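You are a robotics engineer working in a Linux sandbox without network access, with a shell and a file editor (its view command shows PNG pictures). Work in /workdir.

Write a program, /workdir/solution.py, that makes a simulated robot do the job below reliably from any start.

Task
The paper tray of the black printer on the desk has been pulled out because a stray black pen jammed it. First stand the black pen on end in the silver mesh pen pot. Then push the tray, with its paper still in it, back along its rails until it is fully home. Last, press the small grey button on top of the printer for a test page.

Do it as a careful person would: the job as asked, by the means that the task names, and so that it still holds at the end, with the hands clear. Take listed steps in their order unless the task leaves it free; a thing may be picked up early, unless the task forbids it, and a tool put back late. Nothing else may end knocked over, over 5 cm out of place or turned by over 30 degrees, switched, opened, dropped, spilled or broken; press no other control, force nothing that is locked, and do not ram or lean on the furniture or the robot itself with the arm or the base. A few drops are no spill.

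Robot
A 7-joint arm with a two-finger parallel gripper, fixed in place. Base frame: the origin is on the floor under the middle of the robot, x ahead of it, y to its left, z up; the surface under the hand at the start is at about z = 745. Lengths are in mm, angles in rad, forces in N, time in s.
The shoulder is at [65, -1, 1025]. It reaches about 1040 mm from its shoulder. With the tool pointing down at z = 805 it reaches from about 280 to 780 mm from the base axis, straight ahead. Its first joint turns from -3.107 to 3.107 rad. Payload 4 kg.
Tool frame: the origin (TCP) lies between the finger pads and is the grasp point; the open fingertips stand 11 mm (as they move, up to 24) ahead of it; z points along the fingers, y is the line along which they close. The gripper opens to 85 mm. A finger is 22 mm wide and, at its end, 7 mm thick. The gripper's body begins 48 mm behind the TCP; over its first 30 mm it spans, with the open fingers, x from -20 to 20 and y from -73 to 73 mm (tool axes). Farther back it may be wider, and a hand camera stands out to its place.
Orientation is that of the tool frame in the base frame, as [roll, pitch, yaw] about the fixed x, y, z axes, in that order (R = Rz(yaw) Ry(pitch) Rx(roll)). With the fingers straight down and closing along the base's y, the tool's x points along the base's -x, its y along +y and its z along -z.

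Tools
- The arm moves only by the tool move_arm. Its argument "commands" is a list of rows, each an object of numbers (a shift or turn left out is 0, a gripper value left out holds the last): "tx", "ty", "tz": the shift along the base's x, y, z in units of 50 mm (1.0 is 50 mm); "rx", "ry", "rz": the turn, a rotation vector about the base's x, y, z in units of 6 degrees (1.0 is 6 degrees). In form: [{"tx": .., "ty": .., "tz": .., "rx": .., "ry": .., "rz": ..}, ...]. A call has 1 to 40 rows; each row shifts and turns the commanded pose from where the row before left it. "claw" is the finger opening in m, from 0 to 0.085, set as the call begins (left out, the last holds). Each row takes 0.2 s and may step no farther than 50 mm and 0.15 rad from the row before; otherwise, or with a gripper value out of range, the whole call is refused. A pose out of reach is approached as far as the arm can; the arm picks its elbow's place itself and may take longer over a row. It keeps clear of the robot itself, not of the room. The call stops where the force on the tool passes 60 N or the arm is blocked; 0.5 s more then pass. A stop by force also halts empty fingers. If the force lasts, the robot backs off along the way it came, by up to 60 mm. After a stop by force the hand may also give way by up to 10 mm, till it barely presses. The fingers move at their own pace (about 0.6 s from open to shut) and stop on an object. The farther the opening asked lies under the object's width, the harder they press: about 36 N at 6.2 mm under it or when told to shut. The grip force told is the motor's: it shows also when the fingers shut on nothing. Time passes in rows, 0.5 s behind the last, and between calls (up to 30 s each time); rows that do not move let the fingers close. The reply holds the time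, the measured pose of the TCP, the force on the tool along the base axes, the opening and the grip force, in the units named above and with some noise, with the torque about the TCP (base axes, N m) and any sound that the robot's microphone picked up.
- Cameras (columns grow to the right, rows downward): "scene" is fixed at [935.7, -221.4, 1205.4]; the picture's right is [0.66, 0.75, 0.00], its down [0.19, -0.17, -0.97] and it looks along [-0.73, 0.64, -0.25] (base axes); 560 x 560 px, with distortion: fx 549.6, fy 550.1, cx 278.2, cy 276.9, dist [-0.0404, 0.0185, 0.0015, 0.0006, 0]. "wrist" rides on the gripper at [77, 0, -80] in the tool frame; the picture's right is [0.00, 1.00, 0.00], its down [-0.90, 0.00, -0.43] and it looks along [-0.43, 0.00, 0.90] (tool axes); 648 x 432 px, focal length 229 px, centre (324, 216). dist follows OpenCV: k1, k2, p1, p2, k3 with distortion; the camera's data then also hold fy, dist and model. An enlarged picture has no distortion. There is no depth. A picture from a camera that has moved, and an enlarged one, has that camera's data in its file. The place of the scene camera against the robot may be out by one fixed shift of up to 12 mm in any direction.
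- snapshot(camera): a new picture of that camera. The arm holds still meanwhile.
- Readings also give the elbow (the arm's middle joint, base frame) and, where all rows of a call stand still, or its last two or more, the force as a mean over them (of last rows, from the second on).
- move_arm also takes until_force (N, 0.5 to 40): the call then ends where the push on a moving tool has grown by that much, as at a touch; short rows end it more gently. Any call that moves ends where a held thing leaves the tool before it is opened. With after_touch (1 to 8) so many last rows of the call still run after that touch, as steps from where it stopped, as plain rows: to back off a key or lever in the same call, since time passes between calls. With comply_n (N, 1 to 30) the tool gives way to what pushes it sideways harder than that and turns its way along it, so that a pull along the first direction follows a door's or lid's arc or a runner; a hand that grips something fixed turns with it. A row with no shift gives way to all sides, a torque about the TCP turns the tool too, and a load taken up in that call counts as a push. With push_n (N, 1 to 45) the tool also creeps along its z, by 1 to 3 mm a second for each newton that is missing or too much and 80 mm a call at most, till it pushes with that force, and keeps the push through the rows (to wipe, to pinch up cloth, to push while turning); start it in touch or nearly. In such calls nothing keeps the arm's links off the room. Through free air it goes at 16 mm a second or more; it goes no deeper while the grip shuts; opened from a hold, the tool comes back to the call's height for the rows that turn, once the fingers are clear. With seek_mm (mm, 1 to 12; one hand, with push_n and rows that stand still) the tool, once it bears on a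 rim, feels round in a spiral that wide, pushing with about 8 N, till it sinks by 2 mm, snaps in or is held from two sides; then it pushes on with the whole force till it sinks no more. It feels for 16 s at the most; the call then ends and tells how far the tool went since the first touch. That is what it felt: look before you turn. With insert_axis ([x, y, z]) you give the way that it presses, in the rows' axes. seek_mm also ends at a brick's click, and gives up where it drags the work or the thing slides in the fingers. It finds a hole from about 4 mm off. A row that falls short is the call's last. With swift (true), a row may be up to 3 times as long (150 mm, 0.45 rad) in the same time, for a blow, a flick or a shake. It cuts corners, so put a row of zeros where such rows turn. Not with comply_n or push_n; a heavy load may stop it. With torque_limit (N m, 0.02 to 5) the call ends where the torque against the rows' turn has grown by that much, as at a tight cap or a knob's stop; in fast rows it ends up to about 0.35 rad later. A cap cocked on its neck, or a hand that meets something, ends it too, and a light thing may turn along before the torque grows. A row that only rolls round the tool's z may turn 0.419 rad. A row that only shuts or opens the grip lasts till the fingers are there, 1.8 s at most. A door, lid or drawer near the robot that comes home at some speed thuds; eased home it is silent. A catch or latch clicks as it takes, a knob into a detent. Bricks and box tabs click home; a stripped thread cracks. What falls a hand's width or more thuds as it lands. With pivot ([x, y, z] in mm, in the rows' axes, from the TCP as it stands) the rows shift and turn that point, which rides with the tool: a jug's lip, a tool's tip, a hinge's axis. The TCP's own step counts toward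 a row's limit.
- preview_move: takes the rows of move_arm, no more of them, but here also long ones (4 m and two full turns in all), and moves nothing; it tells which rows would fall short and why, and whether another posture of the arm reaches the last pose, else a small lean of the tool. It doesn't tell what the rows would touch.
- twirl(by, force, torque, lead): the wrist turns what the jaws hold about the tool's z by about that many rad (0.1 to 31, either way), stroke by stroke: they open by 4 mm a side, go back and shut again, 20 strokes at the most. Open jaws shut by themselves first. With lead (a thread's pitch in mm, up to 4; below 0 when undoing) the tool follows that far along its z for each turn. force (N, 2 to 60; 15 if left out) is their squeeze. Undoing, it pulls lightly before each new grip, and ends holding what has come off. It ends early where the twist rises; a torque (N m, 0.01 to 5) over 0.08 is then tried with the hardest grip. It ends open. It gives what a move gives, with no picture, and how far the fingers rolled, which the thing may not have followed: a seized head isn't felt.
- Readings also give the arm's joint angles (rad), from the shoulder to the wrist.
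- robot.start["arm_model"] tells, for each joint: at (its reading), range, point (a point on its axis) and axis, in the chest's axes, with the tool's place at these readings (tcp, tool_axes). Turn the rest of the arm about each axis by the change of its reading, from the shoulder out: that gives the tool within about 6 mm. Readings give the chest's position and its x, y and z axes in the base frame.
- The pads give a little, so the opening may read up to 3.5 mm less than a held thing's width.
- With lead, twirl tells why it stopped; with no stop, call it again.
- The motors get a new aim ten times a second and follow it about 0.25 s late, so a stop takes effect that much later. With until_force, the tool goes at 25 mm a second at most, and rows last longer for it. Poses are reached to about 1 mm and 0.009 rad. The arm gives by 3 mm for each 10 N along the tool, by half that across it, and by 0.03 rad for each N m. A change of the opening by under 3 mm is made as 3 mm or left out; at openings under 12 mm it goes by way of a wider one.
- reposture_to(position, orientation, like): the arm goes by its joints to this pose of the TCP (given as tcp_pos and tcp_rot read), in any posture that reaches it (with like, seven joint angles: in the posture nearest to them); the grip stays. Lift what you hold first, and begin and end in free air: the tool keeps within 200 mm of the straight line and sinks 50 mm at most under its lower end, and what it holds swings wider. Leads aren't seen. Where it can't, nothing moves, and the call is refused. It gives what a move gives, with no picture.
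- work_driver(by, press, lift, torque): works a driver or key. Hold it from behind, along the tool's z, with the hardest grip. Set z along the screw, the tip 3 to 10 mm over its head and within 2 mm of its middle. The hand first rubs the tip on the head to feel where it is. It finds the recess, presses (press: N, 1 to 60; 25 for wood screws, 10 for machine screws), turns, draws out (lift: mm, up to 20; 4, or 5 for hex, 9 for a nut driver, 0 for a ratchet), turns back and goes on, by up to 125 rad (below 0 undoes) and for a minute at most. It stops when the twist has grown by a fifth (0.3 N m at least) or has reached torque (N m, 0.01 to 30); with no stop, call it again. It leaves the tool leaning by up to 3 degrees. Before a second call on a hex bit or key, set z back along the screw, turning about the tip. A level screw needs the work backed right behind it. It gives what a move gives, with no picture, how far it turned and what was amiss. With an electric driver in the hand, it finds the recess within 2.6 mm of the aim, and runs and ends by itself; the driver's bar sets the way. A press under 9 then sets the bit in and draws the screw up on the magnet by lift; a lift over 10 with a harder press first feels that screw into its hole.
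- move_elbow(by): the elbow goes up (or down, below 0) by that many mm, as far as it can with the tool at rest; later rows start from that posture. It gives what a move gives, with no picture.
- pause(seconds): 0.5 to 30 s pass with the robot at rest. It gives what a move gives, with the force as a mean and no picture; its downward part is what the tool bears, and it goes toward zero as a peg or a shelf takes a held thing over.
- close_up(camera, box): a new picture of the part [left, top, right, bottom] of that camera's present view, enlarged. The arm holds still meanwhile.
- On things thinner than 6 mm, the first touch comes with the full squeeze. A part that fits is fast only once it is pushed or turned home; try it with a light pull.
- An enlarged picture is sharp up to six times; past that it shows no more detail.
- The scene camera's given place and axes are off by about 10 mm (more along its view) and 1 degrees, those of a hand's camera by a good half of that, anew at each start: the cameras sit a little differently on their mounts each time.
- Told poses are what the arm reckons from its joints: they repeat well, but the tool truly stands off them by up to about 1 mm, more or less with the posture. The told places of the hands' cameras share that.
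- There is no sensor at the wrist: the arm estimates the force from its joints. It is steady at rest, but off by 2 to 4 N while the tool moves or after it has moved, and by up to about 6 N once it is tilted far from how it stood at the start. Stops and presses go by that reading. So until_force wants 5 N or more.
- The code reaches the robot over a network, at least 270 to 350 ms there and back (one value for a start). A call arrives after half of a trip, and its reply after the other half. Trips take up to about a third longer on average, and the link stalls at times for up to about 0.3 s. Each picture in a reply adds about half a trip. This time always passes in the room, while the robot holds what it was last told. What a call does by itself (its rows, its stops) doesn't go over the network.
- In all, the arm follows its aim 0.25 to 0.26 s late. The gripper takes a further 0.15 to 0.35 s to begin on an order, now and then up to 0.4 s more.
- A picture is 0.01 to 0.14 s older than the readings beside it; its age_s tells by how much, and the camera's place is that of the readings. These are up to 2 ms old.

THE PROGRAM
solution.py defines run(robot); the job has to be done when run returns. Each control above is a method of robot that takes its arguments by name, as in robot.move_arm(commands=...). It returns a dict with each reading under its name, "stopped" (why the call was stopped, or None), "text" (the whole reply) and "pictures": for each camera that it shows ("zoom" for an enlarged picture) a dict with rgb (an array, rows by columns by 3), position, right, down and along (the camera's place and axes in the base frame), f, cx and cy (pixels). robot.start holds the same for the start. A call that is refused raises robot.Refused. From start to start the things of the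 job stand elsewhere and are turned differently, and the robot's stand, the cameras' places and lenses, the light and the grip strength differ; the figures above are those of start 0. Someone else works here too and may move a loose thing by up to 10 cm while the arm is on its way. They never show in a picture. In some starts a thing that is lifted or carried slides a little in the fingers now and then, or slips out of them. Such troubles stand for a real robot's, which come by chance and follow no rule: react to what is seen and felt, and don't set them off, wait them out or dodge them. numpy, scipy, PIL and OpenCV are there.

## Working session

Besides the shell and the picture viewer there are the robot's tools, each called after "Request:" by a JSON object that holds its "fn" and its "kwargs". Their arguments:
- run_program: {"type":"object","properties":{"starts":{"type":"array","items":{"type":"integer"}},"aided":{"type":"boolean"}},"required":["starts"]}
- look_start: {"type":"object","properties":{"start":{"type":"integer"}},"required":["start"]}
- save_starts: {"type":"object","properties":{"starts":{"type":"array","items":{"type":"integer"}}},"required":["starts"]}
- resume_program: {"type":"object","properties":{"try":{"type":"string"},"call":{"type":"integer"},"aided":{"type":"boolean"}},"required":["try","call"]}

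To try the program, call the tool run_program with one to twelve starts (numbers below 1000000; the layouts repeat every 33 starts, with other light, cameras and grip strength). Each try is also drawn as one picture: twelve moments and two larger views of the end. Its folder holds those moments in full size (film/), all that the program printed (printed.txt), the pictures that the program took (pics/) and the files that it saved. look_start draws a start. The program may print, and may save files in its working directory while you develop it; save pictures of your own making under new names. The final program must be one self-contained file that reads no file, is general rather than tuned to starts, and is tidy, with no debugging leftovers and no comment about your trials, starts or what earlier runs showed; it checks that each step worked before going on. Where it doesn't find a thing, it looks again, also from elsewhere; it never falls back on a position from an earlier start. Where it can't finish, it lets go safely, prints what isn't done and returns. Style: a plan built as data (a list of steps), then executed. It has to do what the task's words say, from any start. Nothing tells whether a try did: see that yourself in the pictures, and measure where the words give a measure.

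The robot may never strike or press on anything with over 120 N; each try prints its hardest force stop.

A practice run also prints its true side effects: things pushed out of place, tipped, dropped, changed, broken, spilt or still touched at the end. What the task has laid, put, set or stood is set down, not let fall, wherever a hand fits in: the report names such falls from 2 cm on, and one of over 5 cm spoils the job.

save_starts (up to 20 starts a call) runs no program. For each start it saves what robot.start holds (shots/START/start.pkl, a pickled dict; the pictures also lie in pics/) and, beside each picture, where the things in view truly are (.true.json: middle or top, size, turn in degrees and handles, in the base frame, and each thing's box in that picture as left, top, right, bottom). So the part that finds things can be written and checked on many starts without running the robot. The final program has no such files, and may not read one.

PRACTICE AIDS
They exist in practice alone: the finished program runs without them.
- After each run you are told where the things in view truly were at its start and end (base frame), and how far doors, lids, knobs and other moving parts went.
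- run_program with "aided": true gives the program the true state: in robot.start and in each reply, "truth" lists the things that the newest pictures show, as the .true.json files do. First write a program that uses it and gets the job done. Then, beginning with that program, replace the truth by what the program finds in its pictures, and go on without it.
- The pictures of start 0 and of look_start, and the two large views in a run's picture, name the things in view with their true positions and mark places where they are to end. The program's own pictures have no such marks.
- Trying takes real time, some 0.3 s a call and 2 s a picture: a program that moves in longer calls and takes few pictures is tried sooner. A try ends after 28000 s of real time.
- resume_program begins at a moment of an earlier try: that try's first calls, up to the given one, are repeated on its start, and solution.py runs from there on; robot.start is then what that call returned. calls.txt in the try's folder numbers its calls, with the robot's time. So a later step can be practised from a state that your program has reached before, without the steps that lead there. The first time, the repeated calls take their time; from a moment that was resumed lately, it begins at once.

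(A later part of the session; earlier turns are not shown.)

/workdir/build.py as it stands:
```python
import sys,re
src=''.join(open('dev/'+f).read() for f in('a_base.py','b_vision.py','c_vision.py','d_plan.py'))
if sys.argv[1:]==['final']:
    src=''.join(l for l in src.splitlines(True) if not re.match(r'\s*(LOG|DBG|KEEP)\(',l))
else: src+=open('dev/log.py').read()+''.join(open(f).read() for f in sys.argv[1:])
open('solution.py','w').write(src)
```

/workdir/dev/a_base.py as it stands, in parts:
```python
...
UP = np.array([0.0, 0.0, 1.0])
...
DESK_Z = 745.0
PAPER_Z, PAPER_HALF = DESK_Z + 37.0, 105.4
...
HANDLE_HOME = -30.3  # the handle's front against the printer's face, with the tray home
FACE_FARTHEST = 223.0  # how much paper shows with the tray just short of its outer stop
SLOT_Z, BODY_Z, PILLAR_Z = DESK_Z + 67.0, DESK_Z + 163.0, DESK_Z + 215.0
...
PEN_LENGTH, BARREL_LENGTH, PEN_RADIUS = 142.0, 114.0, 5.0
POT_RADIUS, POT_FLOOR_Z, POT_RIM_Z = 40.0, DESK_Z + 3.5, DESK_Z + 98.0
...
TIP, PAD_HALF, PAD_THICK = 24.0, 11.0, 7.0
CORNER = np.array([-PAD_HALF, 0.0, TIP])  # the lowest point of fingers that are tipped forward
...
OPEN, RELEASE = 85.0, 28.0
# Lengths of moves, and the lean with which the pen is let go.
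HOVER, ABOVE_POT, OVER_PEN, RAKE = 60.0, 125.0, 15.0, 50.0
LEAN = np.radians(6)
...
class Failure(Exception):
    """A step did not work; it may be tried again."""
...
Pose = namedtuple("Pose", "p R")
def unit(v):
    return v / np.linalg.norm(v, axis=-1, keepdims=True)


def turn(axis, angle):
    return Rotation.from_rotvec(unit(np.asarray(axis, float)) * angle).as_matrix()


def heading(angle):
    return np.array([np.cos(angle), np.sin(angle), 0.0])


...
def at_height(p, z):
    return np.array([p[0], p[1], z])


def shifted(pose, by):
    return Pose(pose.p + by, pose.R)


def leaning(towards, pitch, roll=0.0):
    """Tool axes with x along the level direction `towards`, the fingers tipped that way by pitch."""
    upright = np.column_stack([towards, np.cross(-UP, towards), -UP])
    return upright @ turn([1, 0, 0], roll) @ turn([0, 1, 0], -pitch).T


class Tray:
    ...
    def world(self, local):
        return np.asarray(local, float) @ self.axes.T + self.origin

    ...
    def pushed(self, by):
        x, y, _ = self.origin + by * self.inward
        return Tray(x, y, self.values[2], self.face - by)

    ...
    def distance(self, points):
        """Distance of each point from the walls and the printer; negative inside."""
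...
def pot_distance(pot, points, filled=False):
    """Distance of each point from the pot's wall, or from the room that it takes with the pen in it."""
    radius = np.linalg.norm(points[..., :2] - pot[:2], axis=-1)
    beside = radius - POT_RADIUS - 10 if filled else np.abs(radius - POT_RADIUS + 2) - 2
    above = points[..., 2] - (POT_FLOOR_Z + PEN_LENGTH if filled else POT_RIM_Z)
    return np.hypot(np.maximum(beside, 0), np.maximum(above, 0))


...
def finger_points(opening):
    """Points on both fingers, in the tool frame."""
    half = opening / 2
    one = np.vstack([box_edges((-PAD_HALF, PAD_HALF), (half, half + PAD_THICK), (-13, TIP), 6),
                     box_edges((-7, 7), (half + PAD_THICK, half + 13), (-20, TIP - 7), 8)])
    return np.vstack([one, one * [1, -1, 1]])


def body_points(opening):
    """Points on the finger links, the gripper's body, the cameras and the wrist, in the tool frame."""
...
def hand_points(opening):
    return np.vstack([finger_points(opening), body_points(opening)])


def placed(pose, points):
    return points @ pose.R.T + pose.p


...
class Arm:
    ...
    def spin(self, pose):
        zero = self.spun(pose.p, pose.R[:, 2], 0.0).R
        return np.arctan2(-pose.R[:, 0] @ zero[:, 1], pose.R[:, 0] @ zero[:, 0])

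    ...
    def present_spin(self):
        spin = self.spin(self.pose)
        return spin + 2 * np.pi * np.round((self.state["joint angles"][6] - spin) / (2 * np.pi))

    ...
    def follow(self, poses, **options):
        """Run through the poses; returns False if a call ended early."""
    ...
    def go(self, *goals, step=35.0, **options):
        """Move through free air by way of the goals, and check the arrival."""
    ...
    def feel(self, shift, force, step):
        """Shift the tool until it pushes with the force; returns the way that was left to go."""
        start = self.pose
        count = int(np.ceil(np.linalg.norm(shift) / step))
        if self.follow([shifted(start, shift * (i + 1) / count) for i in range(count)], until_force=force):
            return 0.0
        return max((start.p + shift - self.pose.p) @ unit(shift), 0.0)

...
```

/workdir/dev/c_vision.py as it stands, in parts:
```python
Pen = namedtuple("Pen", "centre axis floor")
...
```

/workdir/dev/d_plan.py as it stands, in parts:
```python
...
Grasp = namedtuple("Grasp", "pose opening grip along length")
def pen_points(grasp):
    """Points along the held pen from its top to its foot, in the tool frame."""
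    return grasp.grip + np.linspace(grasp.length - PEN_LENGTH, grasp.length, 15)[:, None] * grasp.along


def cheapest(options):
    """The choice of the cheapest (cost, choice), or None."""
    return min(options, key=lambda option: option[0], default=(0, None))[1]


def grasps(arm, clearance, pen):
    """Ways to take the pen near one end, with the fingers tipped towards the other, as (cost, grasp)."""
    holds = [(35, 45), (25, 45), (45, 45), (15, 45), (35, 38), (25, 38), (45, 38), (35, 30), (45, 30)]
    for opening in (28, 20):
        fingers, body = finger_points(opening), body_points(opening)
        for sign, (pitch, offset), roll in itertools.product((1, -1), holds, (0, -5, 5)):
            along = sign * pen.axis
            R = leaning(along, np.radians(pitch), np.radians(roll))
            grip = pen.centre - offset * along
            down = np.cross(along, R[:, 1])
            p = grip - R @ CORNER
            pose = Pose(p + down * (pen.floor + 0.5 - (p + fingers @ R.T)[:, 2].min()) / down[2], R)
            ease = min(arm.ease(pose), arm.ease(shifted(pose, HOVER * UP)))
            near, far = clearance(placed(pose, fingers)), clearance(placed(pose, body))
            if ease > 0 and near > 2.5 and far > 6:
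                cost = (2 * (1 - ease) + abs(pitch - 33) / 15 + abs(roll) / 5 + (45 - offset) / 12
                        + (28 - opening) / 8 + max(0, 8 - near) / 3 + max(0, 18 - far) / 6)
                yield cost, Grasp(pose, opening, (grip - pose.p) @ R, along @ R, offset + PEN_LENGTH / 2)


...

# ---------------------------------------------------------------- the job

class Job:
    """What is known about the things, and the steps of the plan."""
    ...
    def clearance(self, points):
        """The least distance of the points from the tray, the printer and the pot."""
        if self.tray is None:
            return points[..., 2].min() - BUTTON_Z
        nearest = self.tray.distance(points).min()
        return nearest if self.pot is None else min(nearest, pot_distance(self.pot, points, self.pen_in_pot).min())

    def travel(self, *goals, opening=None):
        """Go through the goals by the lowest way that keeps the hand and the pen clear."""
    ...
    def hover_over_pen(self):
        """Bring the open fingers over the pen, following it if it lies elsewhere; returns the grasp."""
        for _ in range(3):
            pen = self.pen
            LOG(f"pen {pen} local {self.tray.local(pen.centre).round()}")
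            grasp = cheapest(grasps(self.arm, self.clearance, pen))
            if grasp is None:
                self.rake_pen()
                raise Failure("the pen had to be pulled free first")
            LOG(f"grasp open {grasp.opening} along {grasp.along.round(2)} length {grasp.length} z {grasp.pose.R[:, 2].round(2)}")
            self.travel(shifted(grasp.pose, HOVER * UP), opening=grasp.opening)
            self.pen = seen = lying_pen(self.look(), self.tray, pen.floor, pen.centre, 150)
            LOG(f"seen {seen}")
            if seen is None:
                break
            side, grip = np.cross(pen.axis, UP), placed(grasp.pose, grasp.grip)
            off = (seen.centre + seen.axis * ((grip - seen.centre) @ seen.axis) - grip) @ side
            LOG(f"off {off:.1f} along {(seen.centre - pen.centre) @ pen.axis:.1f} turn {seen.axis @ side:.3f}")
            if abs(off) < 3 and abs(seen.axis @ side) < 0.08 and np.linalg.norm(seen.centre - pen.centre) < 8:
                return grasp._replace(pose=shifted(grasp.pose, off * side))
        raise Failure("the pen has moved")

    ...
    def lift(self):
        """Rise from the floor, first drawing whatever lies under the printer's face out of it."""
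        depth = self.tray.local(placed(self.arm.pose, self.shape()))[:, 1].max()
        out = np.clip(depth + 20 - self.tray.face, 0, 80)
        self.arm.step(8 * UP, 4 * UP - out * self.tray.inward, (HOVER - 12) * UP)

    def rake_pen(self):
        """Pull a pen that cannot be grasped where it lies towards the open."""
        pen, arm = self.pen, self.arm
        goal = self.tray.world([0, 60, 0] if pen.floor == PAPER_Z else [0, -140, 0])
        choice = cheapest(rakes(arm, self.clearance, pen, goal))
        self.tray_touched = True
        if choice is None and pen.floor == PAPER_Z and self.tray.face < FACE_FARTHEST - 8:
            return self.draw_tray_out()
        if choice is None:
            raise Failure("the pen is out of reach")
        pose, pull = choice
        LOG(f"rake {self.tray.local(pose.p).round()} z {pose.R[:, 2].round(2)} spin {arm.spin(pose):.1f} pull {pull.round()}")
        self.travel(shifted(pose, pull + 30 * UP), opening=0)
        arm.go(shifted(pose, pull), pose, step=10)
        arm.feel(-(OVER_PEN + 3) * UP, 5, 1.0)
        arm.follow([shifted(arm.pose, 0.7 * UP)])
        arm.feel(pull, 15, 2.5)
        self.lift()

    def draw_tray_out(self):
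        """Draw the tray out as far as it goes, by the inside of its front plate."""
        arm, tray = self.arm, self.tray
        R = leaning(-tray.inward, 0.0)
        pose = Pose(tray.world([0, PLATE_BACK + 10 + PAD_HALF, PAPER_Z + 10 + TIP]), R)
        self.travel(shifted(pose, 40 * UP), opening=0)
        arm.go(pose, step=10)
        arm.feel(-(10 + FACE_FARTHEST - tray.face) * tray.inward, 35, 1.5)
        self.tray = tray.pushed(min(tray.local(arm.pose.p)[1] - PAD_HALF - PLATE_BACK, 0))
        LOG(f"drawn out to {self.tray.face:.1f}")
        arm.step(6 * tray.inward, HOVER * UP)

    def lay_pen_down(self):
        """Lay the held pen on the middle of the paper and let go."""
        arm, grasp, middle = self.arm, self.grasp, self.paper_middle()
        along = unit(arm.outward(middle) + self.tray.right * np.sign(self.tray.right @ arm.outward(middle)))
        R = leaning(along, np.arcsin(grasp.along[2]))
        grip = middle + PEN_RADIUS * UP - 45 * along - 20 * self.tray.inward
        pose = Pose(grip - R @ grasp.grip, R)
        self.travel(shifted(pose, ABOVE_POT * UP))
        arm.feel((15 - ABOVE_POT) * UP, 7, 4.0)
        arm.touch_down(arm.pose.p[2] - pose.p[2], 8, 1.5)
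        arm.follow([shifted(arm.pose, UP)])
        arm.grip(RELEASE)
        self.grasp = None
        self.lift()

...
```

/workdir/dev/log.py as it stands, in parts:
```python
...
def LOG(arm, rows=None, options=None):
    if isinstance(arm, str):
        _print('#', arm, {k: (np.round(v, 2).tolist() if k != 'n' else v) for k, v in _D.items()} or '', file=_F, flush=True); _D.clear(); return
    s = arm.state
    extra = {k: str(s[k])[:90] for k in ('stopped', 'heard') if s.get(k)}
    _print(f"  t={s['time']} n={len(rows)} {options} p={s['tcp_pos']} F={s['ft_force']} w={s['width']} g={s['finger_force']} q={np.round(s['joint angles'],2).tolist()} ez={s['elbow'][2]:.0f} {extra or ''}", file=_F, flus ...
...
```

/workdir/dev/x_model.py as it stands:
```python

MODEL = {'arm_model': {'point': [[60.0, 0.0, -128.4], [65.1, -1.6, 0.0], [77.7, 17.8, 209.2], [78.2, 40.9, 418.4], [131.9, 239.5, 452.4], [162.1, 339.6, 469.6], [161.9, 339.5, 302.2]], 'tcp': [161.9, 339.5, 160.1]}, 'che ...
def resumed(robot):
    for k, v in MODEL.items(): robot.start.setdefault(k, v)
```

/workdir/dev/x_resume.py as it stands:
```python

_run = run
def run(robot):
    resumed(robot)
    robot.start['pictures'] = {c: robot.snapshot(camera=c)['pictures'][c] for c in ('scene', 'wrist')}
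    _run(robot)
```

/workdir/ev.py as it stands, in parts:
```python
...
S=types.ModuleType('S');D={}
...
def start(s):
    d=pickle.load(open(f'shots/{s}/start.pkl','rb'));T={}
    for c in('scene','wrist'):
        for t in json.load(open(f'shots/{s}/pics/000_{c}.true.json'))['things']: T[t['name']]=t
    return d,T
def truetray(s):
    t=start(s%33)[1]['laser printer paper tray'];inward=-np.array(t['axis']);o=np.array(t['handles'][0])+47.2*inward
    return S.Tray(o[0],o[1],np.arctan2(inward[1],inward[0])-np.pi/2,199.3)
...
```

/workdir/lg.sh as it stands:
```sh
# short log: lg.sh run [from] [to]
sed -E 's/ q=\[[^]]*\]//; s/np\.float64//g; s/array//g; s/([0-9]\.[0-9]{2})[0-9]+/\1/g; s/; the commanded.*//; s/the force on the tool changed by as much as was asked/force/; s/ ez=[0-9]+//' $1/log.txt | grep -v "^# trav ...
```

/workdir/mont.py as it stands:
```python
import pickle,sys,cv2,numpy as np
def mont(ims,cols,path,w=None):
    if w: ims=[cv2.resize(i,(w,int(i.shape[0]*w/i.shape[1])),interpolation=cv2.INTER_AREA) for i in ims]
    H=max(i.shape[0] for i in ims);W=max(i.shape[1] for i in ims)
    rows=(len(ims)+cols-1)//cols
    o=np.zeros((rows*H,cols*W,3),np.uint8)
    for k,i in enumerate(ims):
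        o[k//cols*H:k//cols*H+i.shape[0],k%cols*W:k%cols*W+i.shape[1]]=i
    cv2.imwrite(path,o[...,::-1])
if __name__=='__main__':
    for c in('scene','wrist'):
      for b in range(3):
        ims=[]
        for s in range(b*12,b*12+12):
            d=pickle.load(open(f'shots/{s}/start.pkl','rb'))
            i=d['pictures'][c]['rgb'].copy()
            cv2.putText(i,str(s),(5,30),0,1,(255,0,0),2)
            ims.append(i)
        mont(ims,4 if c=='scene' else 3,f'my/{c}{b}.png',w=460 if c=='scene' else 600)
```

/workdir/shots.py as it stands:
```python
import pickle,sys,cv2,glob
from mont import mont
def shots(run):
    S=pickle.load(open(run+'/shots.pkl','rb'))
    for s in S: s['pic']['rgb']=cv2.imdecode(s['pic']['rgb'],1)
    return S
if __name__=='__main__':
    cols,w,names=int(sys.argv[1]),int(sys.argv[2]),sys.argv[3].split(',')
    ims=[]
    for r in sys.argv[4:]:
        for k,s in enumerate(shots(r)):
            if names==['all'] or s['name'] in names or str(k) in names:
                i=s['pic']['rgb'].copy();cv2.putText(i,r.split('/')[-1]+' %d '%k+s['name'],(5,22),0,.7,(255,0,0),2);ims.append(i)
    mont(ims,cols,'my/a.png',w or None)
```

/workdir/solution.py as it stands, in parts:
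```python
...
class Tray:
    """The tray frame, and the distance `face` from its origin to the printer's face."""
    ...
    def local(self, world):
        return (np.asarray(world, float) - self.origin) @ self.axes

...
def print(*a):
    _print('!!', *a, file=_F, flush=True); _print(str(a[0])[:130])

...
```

View /workdir/runs/019_start24/film.png

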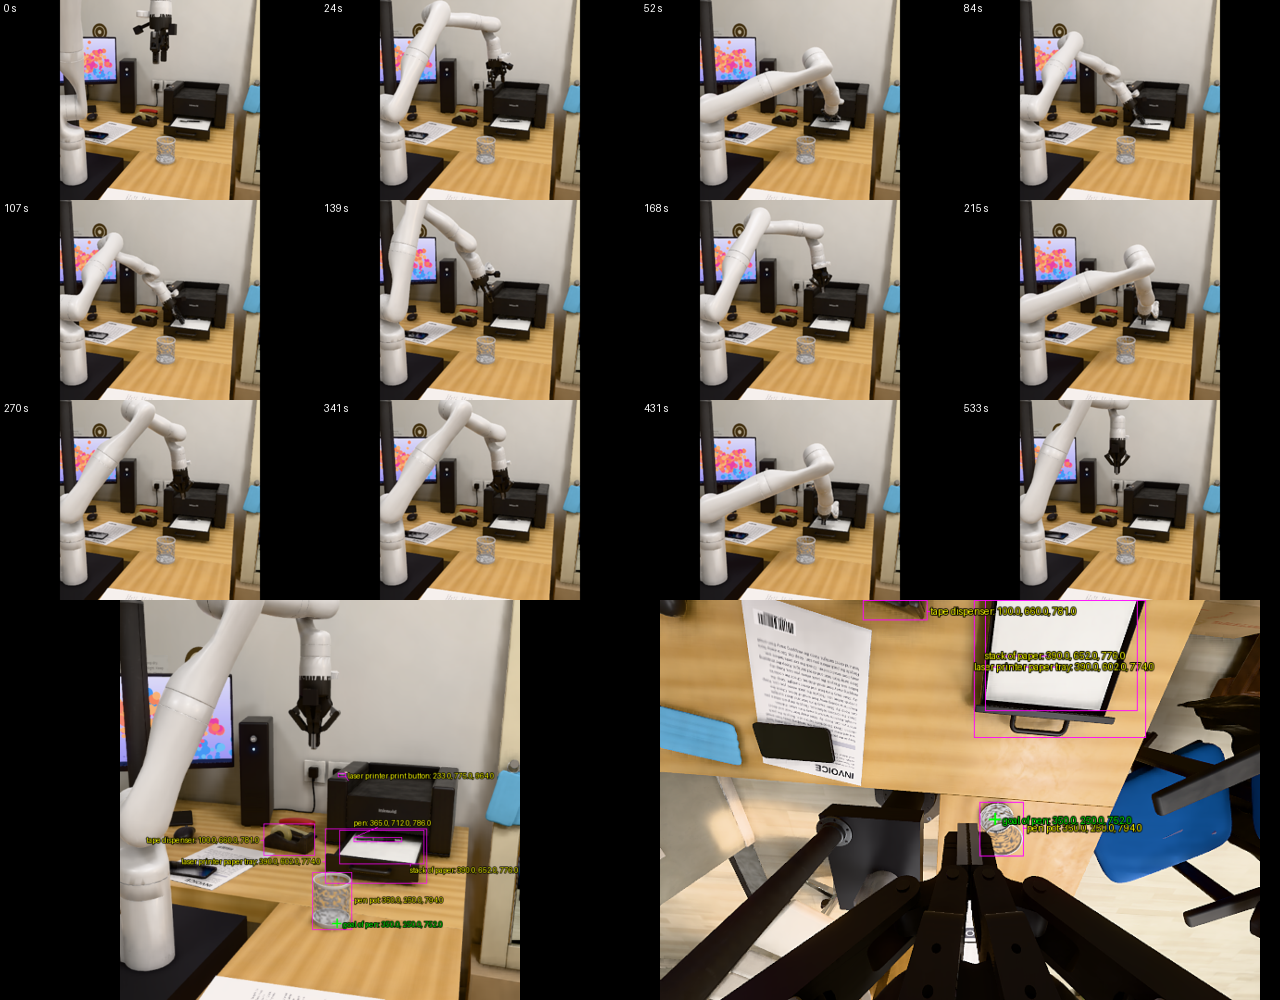

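```bash
cd /workdir && cat > mv.py <<'E'
# pen displacements seen in the logs, in the tray frame
import re,glob,numpy as np,sys
import solution as S
for r in sorted(glob.glob('runs/*')):
    try: L=open(r+'/log.txt').read().splitlines()
    except: continue
    tray=None;last=None;touched=False
    for l in L:
        m=re.match(r'# tray \[([^]]*)\]',l)
        if m and tray is None: tray=S.Tray(*map(float,m[1].split()))
        if l.startswith('# rake') or (("'claw': 0}" in l) and ' w=0.0' not in l) or 'drawn out' in l: touched=True
        m=re.search(r'^@.* pen (\[[^]]*\]) (\S+)',l)
        if m and tray:
            p=tray.local(eval(m[1])); yaw=(float(m[2])-np.degrees(tray.values[2])+90)%180-90
            if last is not None and not touched and np.linalg.norm(p-last[0])>25: print(r[5:],last[0][:2].round(),round(last[1]),'->',p.round(),round(yaw),'d',np.linalg.norm(p-last[0]).round())
            last=(p,yaw);touched=False
E
cd /tmp && cp /workdir/solution.py /tmp/solution_dev.py; cd /workdir && python mv.py; rm -f log.txt; python - <<'E'
from ev import *
o=[]
for s in range(33):
    d,T=start(s);t=truetray(s);p=T.get('pen')
    if p: l=t.local(p['centre']); o.append((s,round(l[0]),round(l[1]),round((p['yaw']-np.degrees(t.values[2])+90)%180-90)))
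print(o)
E
```

```text
007_start3 [ -35. -307.] -64 -> [ -34. -283.  905.] -74 d 48.0
007_start3 [ -34. -283.] -74 -> [ -34. -283.  820.] -69 d 85.0
008_start11 [ -42. -261.] -79 -> [ -37. -268.  900.] -63 d 45.0
008_start11 [ -37. -268.] -63 -> [ -37. -268.  819.] -62 d 81.0
008_start18 [ -33. -302.] -59 -> [ -33. -285.  904.] -75 d 52.0
008_start18 [ -33. -285.] -75 -> [ -34. -284.  820.] -73 d 84.0
008_start5 [ -41. -301.] -71 -> [ -35. -285.  896.] -63 d 49.0
008_start5 [ -35. -285.] -63 -> [ -35. -286.  820.] -64 d 76.0
009_start11 [44. 60.] -73 -> [ 66.  54. 787.] -58 d 63.0
009_start11 [64. 53.] -60 -> [ 64. -97. 849.] -59 d 150.0
009_start11 [ 64. -97.] -59 -> [-12.  67. 787.] 30 d 191.0
009_start11 [-13.  68.] 29 -> [-14. -81. 847.] 29 d 149.0
009_start11 [-14. -81.] 29 -> [ -4.  70. 787.] 30 d 163.0
009_start11 [-5. 72.] 28 -> [ -6. -78. 847.] 28 d 150.0
009_start11 [ -6. -78.] 28 -> [ -4.  71. 787.] 30 d 161.0
009_start11 [-5. 73.] 28 -> [ -6. -77. 846.] 28 d 150.0
009_start2 [-6. 66.] -58 -> [ -6. -84. 847.] -58 d 150.0
009_start2 [ -6. -84.] -58 -> [ -3.  75. 787.] 29 d 170.0
009_start24 [  3. 119.] 16 -> [  2. -32. 847.] 16 d 151.0
009_start24 [  2. -32.] 16 -> [  4.  79. 787.] 33 d 126.0
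009_start24 [ 3. 81.] 32 -> [  3. -68. 848.] 32 d 149.0
009_start24 [  3. -68.] 32 -> [  4.  76. 788.] 32 d 156.0
009_start24 [ 2. 78.] 29 -> [  2. -71. 848.] 29 d 149.0
009_start24 [  2. -71.] 29 -> [  6.  74. 788.] 30 d 157.0
009_start24 [ 5. 77.] 29 -> [  4. -73. 848.] 29 d 150.0
009_start24 [  4. -73.] 29 -> [  5.  77. 788.] 32 d 162.0
009_start24 [ 3. 78.] 30 -> [  2. -71. 848.] 30 d 149.0
009_start24 [  2. -71.] 30 -> [  4.  75. 788.] 31 d 158.0
009_start24 [ 4. 77.] 29 -> [  3. -72. 846.] 30 d 149.0
012_start16 [ -29. -293.] -50 -> [ -28. -294.  896.] -50 d 45.0
012_start16 [ -28. -294.] -50 -> [ -28. -294.  819.] -52 d 77.0
012_start17 [ -64. -263.] -48 -> [ -13. -277.  818.] 7 d 138.0
012_start2 [ -37. -295.] -69 -> [ -37. -295.  903.] -69 d 45.0
012_start2 [ -37. -295.] -69 -> [ -53. -296.  953.] 64 d 53.0
012_start2 [ -39. -297.] -69 -> [ -39. -297.  903.] -68 d 44.0
012_start2 [ -39. -297.] -68 -> [ -39. -297.  819.] -70 d 84.0
012_start20 [28. 74.] 11 -> [ 14. 124. 787.] 12 d 52.0
012_start20 [ -45. -257.] -86 -> [ -45. -257.  903.] -85 d 45.0
012_start20 [ -45. -257.] -85 -> [ -44. -256.  819.] -84 d 84.0
012_start24 [ -2. 116.] 14 -> [-27. 203. 786.] 13 d 90.0
012_start26 [ -45. -258.] -79 -> [ -45. -259.  893.] -81 d 45.0
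012_start26 [ -45. -259.] -81 -> [ -45. -258.  819.] -80 d 74.0
012_start27 [ -32. -294.] -57 -> [ -32. -294.  903.] -57 d 46.0
012_start27 [ -32. -294.] -57 -> [ -32. -294.  819.] -58 d 84.0
012_start29 [ -32. -291.] -52 -> [ -32. -291.  902.] -52 d 46.0
012_start29 [ -32. -291.] -52 -> [ -32. -291.  819.] -53 d 83.0
012_start30 [ -47. -298.] 82 -> [-144. -364.  750.] 1 d 231.0
012_start9 [37. 17.] 15 -> [ 28.  82. 788.] 16 d 65.0
012_start9 [ -71. -263.] -49 -> [ -4.  68. 788.] 29 d 374.0
012_start9 [ -77. -278.] -2 -> [ -3.  71. 788.] 29 d 396.0
012_start9 [ -79. -273.] -16 -> [ -3.  72. 788.] 29 d 390.0
012_start9 [ -61. -262.] -42 -> [ -61. -262.  903.] -42 d 45.0
012_start9 [ -61. -262.] -42 -> [ -61. -262.  819.] -42 d 84.0
013_start17 [ 39. 110.] 20 -> [ 26. 163. 788.] 19 d 55.0
013_start17 [ -45. -260.] 85 -> [ -43. -252.  819.] -76 d 129.0
013_start24 [ -48. -265.] -40 -> [ -48. -265.  893.] -40 d 46.0
013_start24 [ -48. -265.] -40 -> [ -48. -265.  819.] -41 d 74.0
013_start30 [ -29. -292.] -56 -> [ -29. -292.  894.] -55 d 45.0
013_start30 [ -29. -292.] -55 -> [ -29. -291.  819.] -57 d 75.0
013_start9 [ -34. -295.] -52 -> [ -34. -295.  893.] -52 d 45.0
013_start9 [ -34. -295.] -52 -> [ -49. -287.  955.] 60 d 64.0
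013_start9 [ -38. -296.] -49 -> [ -38. -295.  892.] -52 d 46.0
013_start9 [ -38. -295.] -52 -> [ -52. -289.  955.] 60 d 65.0
013_start9 [ -39. -295.] -51 -> [ -38. -295.  892.] -51 d 46.0
013_start9 [ -38. -295.] -51 -> [ -53. -287.  956.] 60 d 66.0
013_start9 [ -38. -294.] -49 -> [ -38. -294.  893.] -48 d 45.0
013_start9 [ -38. -294.] -48 -> [ -53. -288.  955.] 60 d 64.0
013_start9 [ -38. -295.] -50 -> [ -38. -294.  893.] -50 d 45.0
013_start9 [ -38. -294.] -50 -> [ -53. -287.  955.] 60 d 64.0
013_start9 [ -38. -295.] -48 -> [ -38. -296.  893.] -48 d 45.0
013_start9 [ -38. -296.] -48 -> [ -52. -288.  956.] 60 d 65.0
013_start9 [ -38. -295.] -50 -> [ -38. -295.  893.] -50 d 45.0
013_start9 [ -38. -295.] -50 -> [ -54. -287.  956.] 60 d 65.0
013_start9 [ -54. -287.] 60 -> [ -37. -294.  939.] -50 d 25.0
013_start9 [ -37. -294.] -50 -> [ -37. -294.  893.] -50 d 46.0
013_start9 [ -37. -294.] -50 -> [ -52. -288.  956.] 60 d 65.0
013_start9 [ -40. -295.] -50 -> [ -40. -295.  893.] -50 d 46.0
013_start9 [ -40. -295.] -50 -> [  6.  72. 786.] 30 d 386.0
013_start9 [ -57. -264.] -61 -> [ -56. -264.  892.] -61 d 46.0
013_start9 [ -56. -264.] -61 -> [ -58. -280.  955.] 7 d 65.0
015_start10 [ -31. -291.] -64 -> [ -31. -291.  894.] -63 d 47.0
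015_start10 [ -31. -291.] -63 -> [ -31. -291.  819.] -63 d 75.0
015_start12 [ -47. -260.] -54 -> [ -47. -260.  894.] -54 d 45.0
015_start12 [ -47. -260.] -54 -> [ -46. -260.  819.] -53 d 75.0
015_start13 [ -29. -290.] -48 -> [ -28. -291.  896.] -48 d 46.0
015_start13 [ -28. -291.] -48 -> [ -28. -291.  819.] -46 d 77.0
015_start14 [-32. 134.] -35 -> [ 23. 199. 786.] -34 d 85.0
015_start14 [ -28. -291.] -46 -> [ -28. -291.  895.] -46 d 45.0
015_start14 [ -28. -291.] -46 -> [ -29. -291.  819.] -46 d 76.0
015_start15 [ -42. -257.] -82 -> [ -42. -257.  903.] -81 d 46.0
015_start15 [ -42. -257.] -81 -> [ -69. -286.  957.] 12 d 67.0
015_start15 [ -69. -286.] 12 -> [ -52. -260.  948.] -51 d 32.0
015_start15 [ -52. -260.] -51 -> [ -51. -260.  902.] -51 d 46.0
015_start15 [ -51. -260.] -51 -> [ -52. -260.  819.] -51 d 83.0
015_start19 [ -31. -293.] -66 -> [ -31. -293.  894.] -65 d 45.0
015_start19 [ -31. -293.] -65 -> [ -31. -293.  819.] -64 d 75.0
015_start29 [ -54. -265.] -36 -> [ -53. -265.  895.] -36 d 46.0
015_start29 [ -53. -265.] -36 -> [ -53. -265.  819.] -35 d 76.0
015_start9 [ -39. -296.] -51 -> [ -39. -295.  891.] -51 d 46.0
015_start9 [ -39. -295.] -51 -> [ -38. -296.  819.] -52 d 72.0
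018_start11 [ -26. -299.] -67 -> [ -26. -300.  906.] -66 d 45.0
018_start11 [ -26. -300.] -66 -> [ -26. -299.  820.] -65 d 86.0
018_start12 [ -64. -247.] -63 -> [  2.  76. 788.] 29 d 364.0
018_start12 [ -55. -261.] -61 -> [ -55. -261.  895.] -60 d 46.0
018_start12 [ -55. -261.] -60 -> [ -54. -260.  820.] -58 d 75.0
018_start21 [-30. 114.] -36 -> [ 25. 174. 788.] -34 d 81.0
018_start21 [ -28. -298.] -55 -> [ -28. -299.  895.] -55 d 46.0
018_start21 [ -28. -299.] -55 -> [ -28. -298.  819.] -55 d 76.0
018_start22 [-27. 130.] -68 -> [-56.  83. 788.] -69 d 55.0
[(0, -35, 90, -11), (1, 35, 105, -15), (2, -5, 65, -58), (3, -30, 116, -79), (4, 32, 41, -27), (5, -30, 104, 87), (6, -36, 60, 40), (7, 24, 79, -12), (8, -21, 135, 82), (9, 38, 18, 16), (10, 53, 126, -43), (11, 86, 69, -79), (12, 7, 41, -40), (13, -50, 101, -62), (14, -31, 135, -35), (15, 25, 58, 52), (16, 53, 115, 74), (17, 40, 111, 20), (18, 0, 162, -32), (19, 58, 87, -64), (20, 28, 74, 11), (21, -30, 114, -36), (22, -24, 130, -68), (23, -72, 94, -66), (24, -8, 161, 15), (25, 29, 89, -35), (26, 21, 121, -10), (27, -11, 133, -26), (28, -49, 71, 76), (29, 41, 41, 25), (30, 62, 76, 85), (31, -1, 58, -45), (32, 14, 51, -24)]
```

```bash
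cd /workdir && cp -r dev dev_bak2 && python - <<'E'
p='dev/d_plan.py'; s=open(p).read()
a=s.index("def grasps(arm"); b=s.index("# ---------------------------------------------------------------- the job")
s=s[:a]+'''def holding(grasp, along, ahead):
    """Tool axes that point the held pen's foot along a direction in the upright plane through `ahead`."""
    side = np.sign(grasp.along[0]) * np.cross(-UP, ahead)
    held = np.column_stack([grasp.along, [0, 1, 0], np.cross(grasp.along, [0, 1, 0])])
    return np.column_stack([along, side, np.cross(along, side)]) @ held.T


def grasps(arm, clearance, pen, facing):
    """Ways to take the pen near one end, with the fingers tipped towards the other, as (cost, grasp).

    The hand camera is on the side of the pen's far end if facing is 1, and on the other if it is -1.
    """
    holds = [(35, 45), (25, 45), (45, 45), (15, 45), (35, 38), (25, 38), (45, 38), (35, 30), (45, 30)]
    for opening in (28, 20):
        fingers, body = finger_points(opening), body_points(opening)
        for sign, (pitch, offset), roll in itertools.product((1, -1), holds, (0, -5, 5)):
            along = sign * pen.axis
            R = leaning(facing * along, facing * np.radians(pitch), np.radians(roll))
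            grip = pen.centre - offset * along
            down = np.cross(along, R[:, 1])
            p = grip - R @ (CORNER * [facing, 1, 1])
            pose = Pose(p + down * (pen.floor + 0.5 - (p + fingers @ R.T)[:, 2].min()) / down[2], R)
            ease = min(arm.ease(pose), arm.ease(shifted(pose, HOVER * UP)))
            near, far = clearance(placed(pose, fingers)), clearance(placed(pose, body))
            far = min(far, placed(pose, body)[:, 2].min() - pen.floor)
            if ease > 0 and near > 2.5 and far > 6:
                cost = (2 * (1 - ease) + abs(pitch - 33) / 15 + abs(roll) / 5 + (45 - offset) / 12
                        + (28 - opening) / 8 + max(0, 8 - near) / 3 + max(0, 18 - far) / 6)
                yield cost, Grasp(pose, opening, (grip - pose.p) @ R, along @ R, offset + PEN_LENGTH / 2)


def rakes(arm, clearance, pen, goal, margin):
    """Ways to slide the shut fingertips in behind the pen and pull it towards the goal, as (cost, (pose, pull))."""
    across = np.cross(pen.axis, UP)
    across *= np.sign((goal - pen.centre) @ across)
    fingers, body = finger_points(0), body_points(0)
    for pitch, swing, twist in itertools.product((0.15, 0.4, 0.6, 0.8), range(0, 360, 30), (0, 90, -90, 180)):
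        R = leaning(turn(UP, np.radians(swing)) @ across, pitch) @ turn(UP, np.radians(twist))
        tips, behind = fingers @ R.T, unit(np.cross(R[:, 2], pen.axis))
        behind *= -np.sign(behind @ across)
        for offset, gap in itertools.product((0, -25, 25, -42, 42, -55, 55), (2 * margin, margin)):
            p = at_height(pen.centre + offset * pen.axis - TIP * R[:, 2], pen.floor + 1 - tips[:, 2].min())
            p += across * (PEN_RADIUS + gap - ((p + tips - pen.centre) @ behind).min()) / (across @ behind)
            pose = Pose(p, R)
            if clearance(p + tips) < margin or arm.ease(pose) <= 0:
                continue
            way = [shifted(pose, by) for by in (0, -15 * R[:, 2], -RAKE * R[:, 2], RAKE * across)]
            near, far = (clearance(np.vstack([placed(stop, points) for stop in way])) for points in (fingers, body))
            far = min(far, placed(pose, body)[:, 2].min() - pen.floor)
            ease = min(map(arm.ease, way))
            if ease > 0 and near > margin and far > 8:
                cost = (2 * (1 - ease) + abs(offset) / 25 + pitch + abs(twist) / 180
                        + max(0, 6 - gap) / 3 + max(0, 6 - near) / 3 + max(0, 18 - far) / 6)
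                yield cost, (pose, RAKE * across)


def placements(arm, tray, pot, grasp):
    """Poses that stand the held pen on the pot's floor, leaning to the far rim, as (cost, pose)."""
    foot, hand = pen_points(grasp)[-1], hand_points(RELEASE)
    for azimuth, from_rim in itertools.product(np.radians(np.arange(0, 360, 10)), (12, 15, 18)):
        R = holding(grasp, np.sin(LEAN) * heading(azimuth) - np.cos(LEAN) * UP, heading(azimuth))
        aside = POT_RADIUS - from_rim - (POT_RIM_Z - POT_FLOOR_Z) * np.tan(LEAN)
        pose = Pose(at_height(pot, POT_FLOOR_Z) - aside * heading(azimuth) - R @ foot, R)
        ease = min(arm.ease(pose), arm.ease(shifted(pose, ABOVE_POT * UP)))
        room, gap = tray.distance(placed(pose, hand)).min(), pot_distance(pot, placed(pose, hand)).min()
        if ease > 0 and room > 15:
            cost = (4 * (1 - ease) + abs(arm.spin(pose) - arm.present_spin()) + from_rim / 10
                    + max(0, 60 - room) / 10 + max(0, 6 - gap))
            yield cost, pose


def layings(arm, clearance, middle, grasp):
    """Poses that lay the held pen level with its middle at the given point, as (cost, pose)."""
    hand = hand_points(RELEASE)
    for along in map(heading, np.radians(np.arange(0, 360, 15))):
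        R = holding(grasp, along, along)
        pose = Pose(middle - R @ pen_points(grasp).mean(axis=0), R)
        ease = min(arm.ease(pose), arm.ease(shifted(pose, ABOVE_POT * UP)))
        room = clearance(placed(shifted(pose, 15 * UP), hand))
        if ease > 0 and clearance(placed(pose, hand)) > 2.5:
            yield 2 * (1 - ease) + abs(arm.spin(pose)) / 2 + max(0, 20 - room) / 3, pose


'''+s[b:]
s=s.replace('''            grasp = cheapest(grasps(self.arm, self.clearance, pen))
''','''            grasp = cheapest(grasps(self.arm, self.clearance, pen, 1))
            if grasp is None and pen.floor == DESK_Z:
                grasp = cheapest(grasps(self.arm, self.clearance, pen, -1))
''')
a=s.index("        choice = cheapest(rakes("); b=s.index("    def draw_tray_out")
s=s[:a]+'''        self.tray_touched = True
        choice = cheapest(rakes(arm, self.clearance, pen, goal, 3.0))
        if choice is None and pen.floor == PAPER_Z and self.tray.face < FACE_FARTHEST - 8:
            return self.draw_tray_out()
        choice = choice or cheapest(rakes(arm, self.clearance, pen, goal, 1.2))
        if choice is None:
            raise Failure("the pen is out of reach")
        pose, pull = choice
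        ahead = pose.R[:, 2]
        LOG(f"rake {self.tray.local(pose.p).round()} z {pose.R[:, 2].round(2)} spin {arm.spin(pose):.1f} pull {pull.round()}")
        self.travel(shifted(pose, -RAKE * ahead), opening=0)
        arm.go(shifted(pose, -22 * ahead), step=10)
        arm.feel(pose.p + 5 * ahead - arm.pose.p, 6, 1.0)
        arm.follow([shifted(arm.pose, 1.5 * UP)])
        arm.feel(pull, 15, 2.5)
        self.lift()

'''+s[b:]
a=s.index("        arm, grasp, middle = self.arm"); b=s.index("        self.travel(shifted(pose, ABOVE_POT * UP))\n        arm.feel((15")
s=s[:a]+'''        arm, middle = self.arm, self.tray.world([0, self.tray.face / 2 - 20, PAPER_Z + PEN_RADIUS])
        pose = cheapest(layings(arm, self.clearance, middle, self.grasp))
        if pose is None:
            raise Failure("there is no room to lay the pen down")
'''+s[b:]
open(p,'w').write(s)
p='dev/a_base.py'; s=open(p).read()
s=s.replace("FACE_FARTHEST = 223.0","FACE_FARTHEST = 227.0").replace("HOVER, ABOVE_POT, OVER_PEN, RAKE = 60.0, 125.0, 15.0, 50.0","HOVER, ABOVE_POT, RAKE = 60.0, 125.0, 50.0")
open(p,'w').write(s)
E
python build.py && cat > t11.py <<'E'
# rake depth limits, flipped grasps, layings
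from ev import *
import time
class R: pass
for s in (24,1,4,21,18,6):
    d,T=start(s);t=truetray(s);r=R();r.start=d;j=S.Job(r);j.pot=np.array(T['pen pot']['centre']);o=f'{s} face {t.face:.0f}: '
    for tr,m in((t,3),(t.pushed(t.face-226.5),3),(t.pushed(t.face-226.5),1.2)):
        j.tray=tr
        for yaw in (0,12):
            t0=time.time()
            for y in range(216,160,-4):
                pen=S.Pen(tr.world([-20,y,787]),S.turn(S.UP,np.radians(yaw))@tr.right,782.)
                if next(S.rakes(j.arm,j.clearance,pen,tr.world([0,60,0]),m),None): break
            o+=f' {y}'
        o+=' |'
    t0=time.time();list(S.rakes(j.arm,j.clearance,pen._replace(centre=pen.centre-40*tr.inward),tr.world([0,60,0]),3));o+=f' {time.time()-t0:.1f}s'
    print(o,flush=True)
E
python t11.py
```

```text
24 face 199:  176 188 | 204 212 | 208 216 | 1.8s
1 face 199:  176 188 | 204 212 | 208 216 | 2.3s
4 face 199:  176 188 | 204 212 | 208 216 | 1.7s
21 face 199:  176 188 | 204 212 | 208 216 | 2.2s
18 face 199:  176 188 | 204 212 | 208 216 | 2.0s
6 face 199:  176 188 | 204 212 | 208 216 | 2.3s
```

```bash
cd /workdir && grep -n "def truetray" -A8 ev.py; grep -h "^# tray" runs/018_*/log.txt runs/019_*/log.txt runs/015_*/log.txt | cut -c1-120; bash lg.sh runs/019_start24 | grep -A3 "drawn" | head -3
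```

```text
16:def truetray(s):
17-    t=start(s%33)[1]['laser printer paper tray'];inward=-np.array(t['axis']);o=np.array(t['handles'][0])+47.2*inward
18-    return S.Tray(o[0],o[1],np.arctan2(inward[1],inward[0])-np.pi/2,199.3)
19-def pic(s,mount=None):
20-    if s['pic']['rgb'].shape[0]==s['pic']['rgb'].shape[1]: return S.Picture(s['pic'])
21-    return S.Picture(s['pic'],mount,S.Pose(*s['pose']),s['width'])
22-def sn(r): return int(r.split('start')[-1])
23-from scipy.optimize import least_squares
24-def truemount(r):
# tray [ 3.90191e+02  4.78204e+02 -3.00000e-03  1.99528e+02] mount [1.2320e+00 1.6190e+00 1.0669e+01 2.0000e-03 3.0000e-
# tray [439.824 475.649   0.    199.581] mount [-2.498 -0.438 -0.479  0.008 -0.    -0.005] {'error': 0.1, 'n': [[26, 26,
# tray [ 526.048 -389.452   -1.572  199.584] mount [ 4.181 -3.238 -2.645  0.013 -0.005  0.012] {'error': 0.13, 'n': [[26
# tray [3.92870e+02 4.76342e+02 2.00000e-03 1.99564e+02] mount [-7.930e-01  1.078e+00 -2.340e+00  1.000e-03  5.000e-03 -
# tray [ 3.88447e+02  5.23591e+02 -1.20000e-02  2.01595e+02] mount [-4.373e+00  4.619e+00 -1.070e-01  7.000e-03 -2.000e-
# tray [3.89073e+02 4.76142e+02 2.00000e-03 1.99657e+02] mount [-1.4500e+00  3.7120e+00 -1.0853e+01  2.0000e-03  4.0000e
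# tray [4.39879e+02 4.75792e+02 2.00000e-03 1.99573e+02] mount [-2.709e+00 -7.830e-01 -5.210e-01  7.000e-03  1.000e-03 -
# tray [490.326 476.573  -0.    199.386] mount [-4.192e+00 -6.340e-01  8.972e+00  3.000e-03 -5.000e-03  2.000e-03] {'err
# tray [3.91606e+02 4.76684e+02 1.00000e-03 1.99421e+02] mount [-2.113 -0.126  2.774 -0.003  0.006  0.   ] {'error': 0.1
# tray [439.997 526.05   -0.    199.515] mount [-1.2400e-01 -9.1160e+00  1.0201e+01  4.0000e-03  7.0000e-03 -1.0000e-03]
# tray [ 4.88918e+02  4.76235e+02 -6.00000e-03  1.99661e+02] mount [ 9.000e-02 -2.619e+00  1.737e+00 -1.000e-03 -3.000e-
# tray [390.557 474.331   0.    199.373] mount [-5.567e+00 -1.600e-02  9.713e+00 -9.000e-03 -9.000e-03  5.000e-03] {'err
# tray [3.90755e+02 4.76195e+02 1.20000e-02 1.99470e+02] mount [-4.045e+00  4.026e+00  5.330e-01  1.400e-02 -2.000e-03 -
# drawn out to 222.0 
  t=164.8 n=7 {} p=[389.1, 513.1, 876.8] F=[0.6, -0.4, -2.9] w=0.0 g=34.0 
  t=165.8 n=1 {} p=[389.5, 515.0, 876.4] F=[-0.4, 0.7, -2.3] w=0.0 g=33.7 
```

```bash
cd /workdir && sed -i 's/FACE_FARTHEST = 227.0/FACE_FARTHEST = 225.0/' dev/a_base.py && python build.py dev/x_model.py dev/x_resume.py
```

```text
(no output)
```

Request:
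{"fn": "resume_program", "kwargs": {"try": "012_start24", "call": 48, "aided": true}}

```text
start 24: the program ran to its end; ended at 399 s after 149 calls; force stops 0; side effects: none; picture: runs/021_start24/film.png
truly, at the start (base frame, mm): pen middle [382.0, 687.0, 787.0], turned 15.0 degrees; pen pot middle [350.0, 250.0, 794.0], turned 90.0 degrees; laser printer paper tray middle [390.0, 621.0, 774.0], slid to 220.0 (shut 0.0, open 246.0); laser printer print button middle [233.0, 775.0, 964.0], slid to -0.0 (shut 0.0, open 3.0)
truly, at the end (base frame, mm): pen middle [306.0, 476.0, 750.0], turned -20.0 degrees; pen pot middle [350.0, 250.0, 794.0], turned 90.0 degrees; laser printer paper tray middle [390.0, 596.0, 774.0], slid to 245.7 (shut 0.0, open 246.0); laser printer print button middle [233.0, 775.0, 964.0], slid to -0.0 (shut 0.0, open 3.0); stack of paper middle [390.0, 645.0, 776.0], turned 0.0 degrees
truly, parts that move: laser printer paper tray slides from 0 (shut) to 246 (open) mm: 220 at the start, 220 to 246.4 on the way, 245.7 at the end; laser printer print button slides from 0 (shut) to 3 (open) mm: -0 at the start, -0 to -0 on the way, -0 at the end; stapler arm turns from 0 (shut) to 9 (open) degrees: -0 at the start, -0 to -0 on the way, -0 at the end
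Could not pick up the pen: the pen had to be pulled free first.
Could not pick up the pen: the pen had to be pulled free first.
Could not carry the pen to the pot: the arm stopped in row 30: the held thing left the tool.
Could not find the pen: the pen is not in sight.
Could not find the pen: the pen is not in sight.
Could not find the pen: the pen is not in sight.
Could not find the pen: the pen is not in sight.
Not done: find the pen, pick up the pen, carry the pen to the pot, stand the pen on the pot's floor, let go of the pen, measure th
```

Request:
{"fn": "resume_program", "kwargs": {"try": "012_start30", "call": 27, "aided": true}}

```text
start 30: the program ran to its end; ended at 468 s after 160 calls; force stops 0; side effects: none; picture: runs/022_start30/film.png
truly, at the start (base frame, mm): pen middle [502.0, 552.0, 787.0], turned 85.0 degrees; pen pot middle [400.0, 200.0, 794.0], turned 90.0 degrees; laser printer paper tray middle [440.0, 571.0, 774.0], slid to 220.0 (shut 0.0, open 246.0); laser printer print button middle [283.0, 725.0, 964.0], slid to -0.0 (shut 0.0, open 3.0)
truly, at the end (base frame, mm): pen middle [385.0, 221.0, 819.0], turned 130.0 degrees; pen pot middle [400.0, 201.0, 794.0], turned 90.0 degrees; laser printer paper tray middle [440.0, 791.0, 774.0], slid to 0.0 (shut 0.0, open 246.0); laser printer print button middle [283.0, 725.0, 964.0], slid to -0.0 (shut 0.0, open 3.0); tape dispenser middle [150.0, 610.0, 781.0], turned 170.0 degrees; computer power button middle [-32.0, 767.0, 1055.0], slid to -0.0 (shut 0.0, open 3.0); invoice middle [0.0, 420.0, 746.0], turned 170.0 degrees
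truly, parts that move: laser printer paper tray slides from 0 (shut) to 246 (open) mm: 220 at the start, -0 to 220 on the way, 0 at the end; laser printer print button slides from 0 (shut) to 3 (open) mm: -0 at the start, -0 to 3 on the way, -0 at the end; stapler arm turns from 0 (shut) to 9 (open) degrees: -0 at the start, -0 to -0 on the way, -0 at the end; computer power button slides from 0 (shut) to 3 (open) mm: -0 at the start, -0 to -0 on the way, -0 at the end
Could not pick up the pen: the pen had to be pulled free first.
Could not pick up the pen: the pen had to be pulled free first.
Could not pick up the pen: the pen had to be pulled free first.
Could not pick up the pen: the arm stopped in row 7: the held thing left the tool.
Could not pick up the pen: the arm stopped in row 7: the held thing left the tool.
Could not carry the pen to the pot: the arm stopped in row 4: the held thing left the tool.
The job is done.
```

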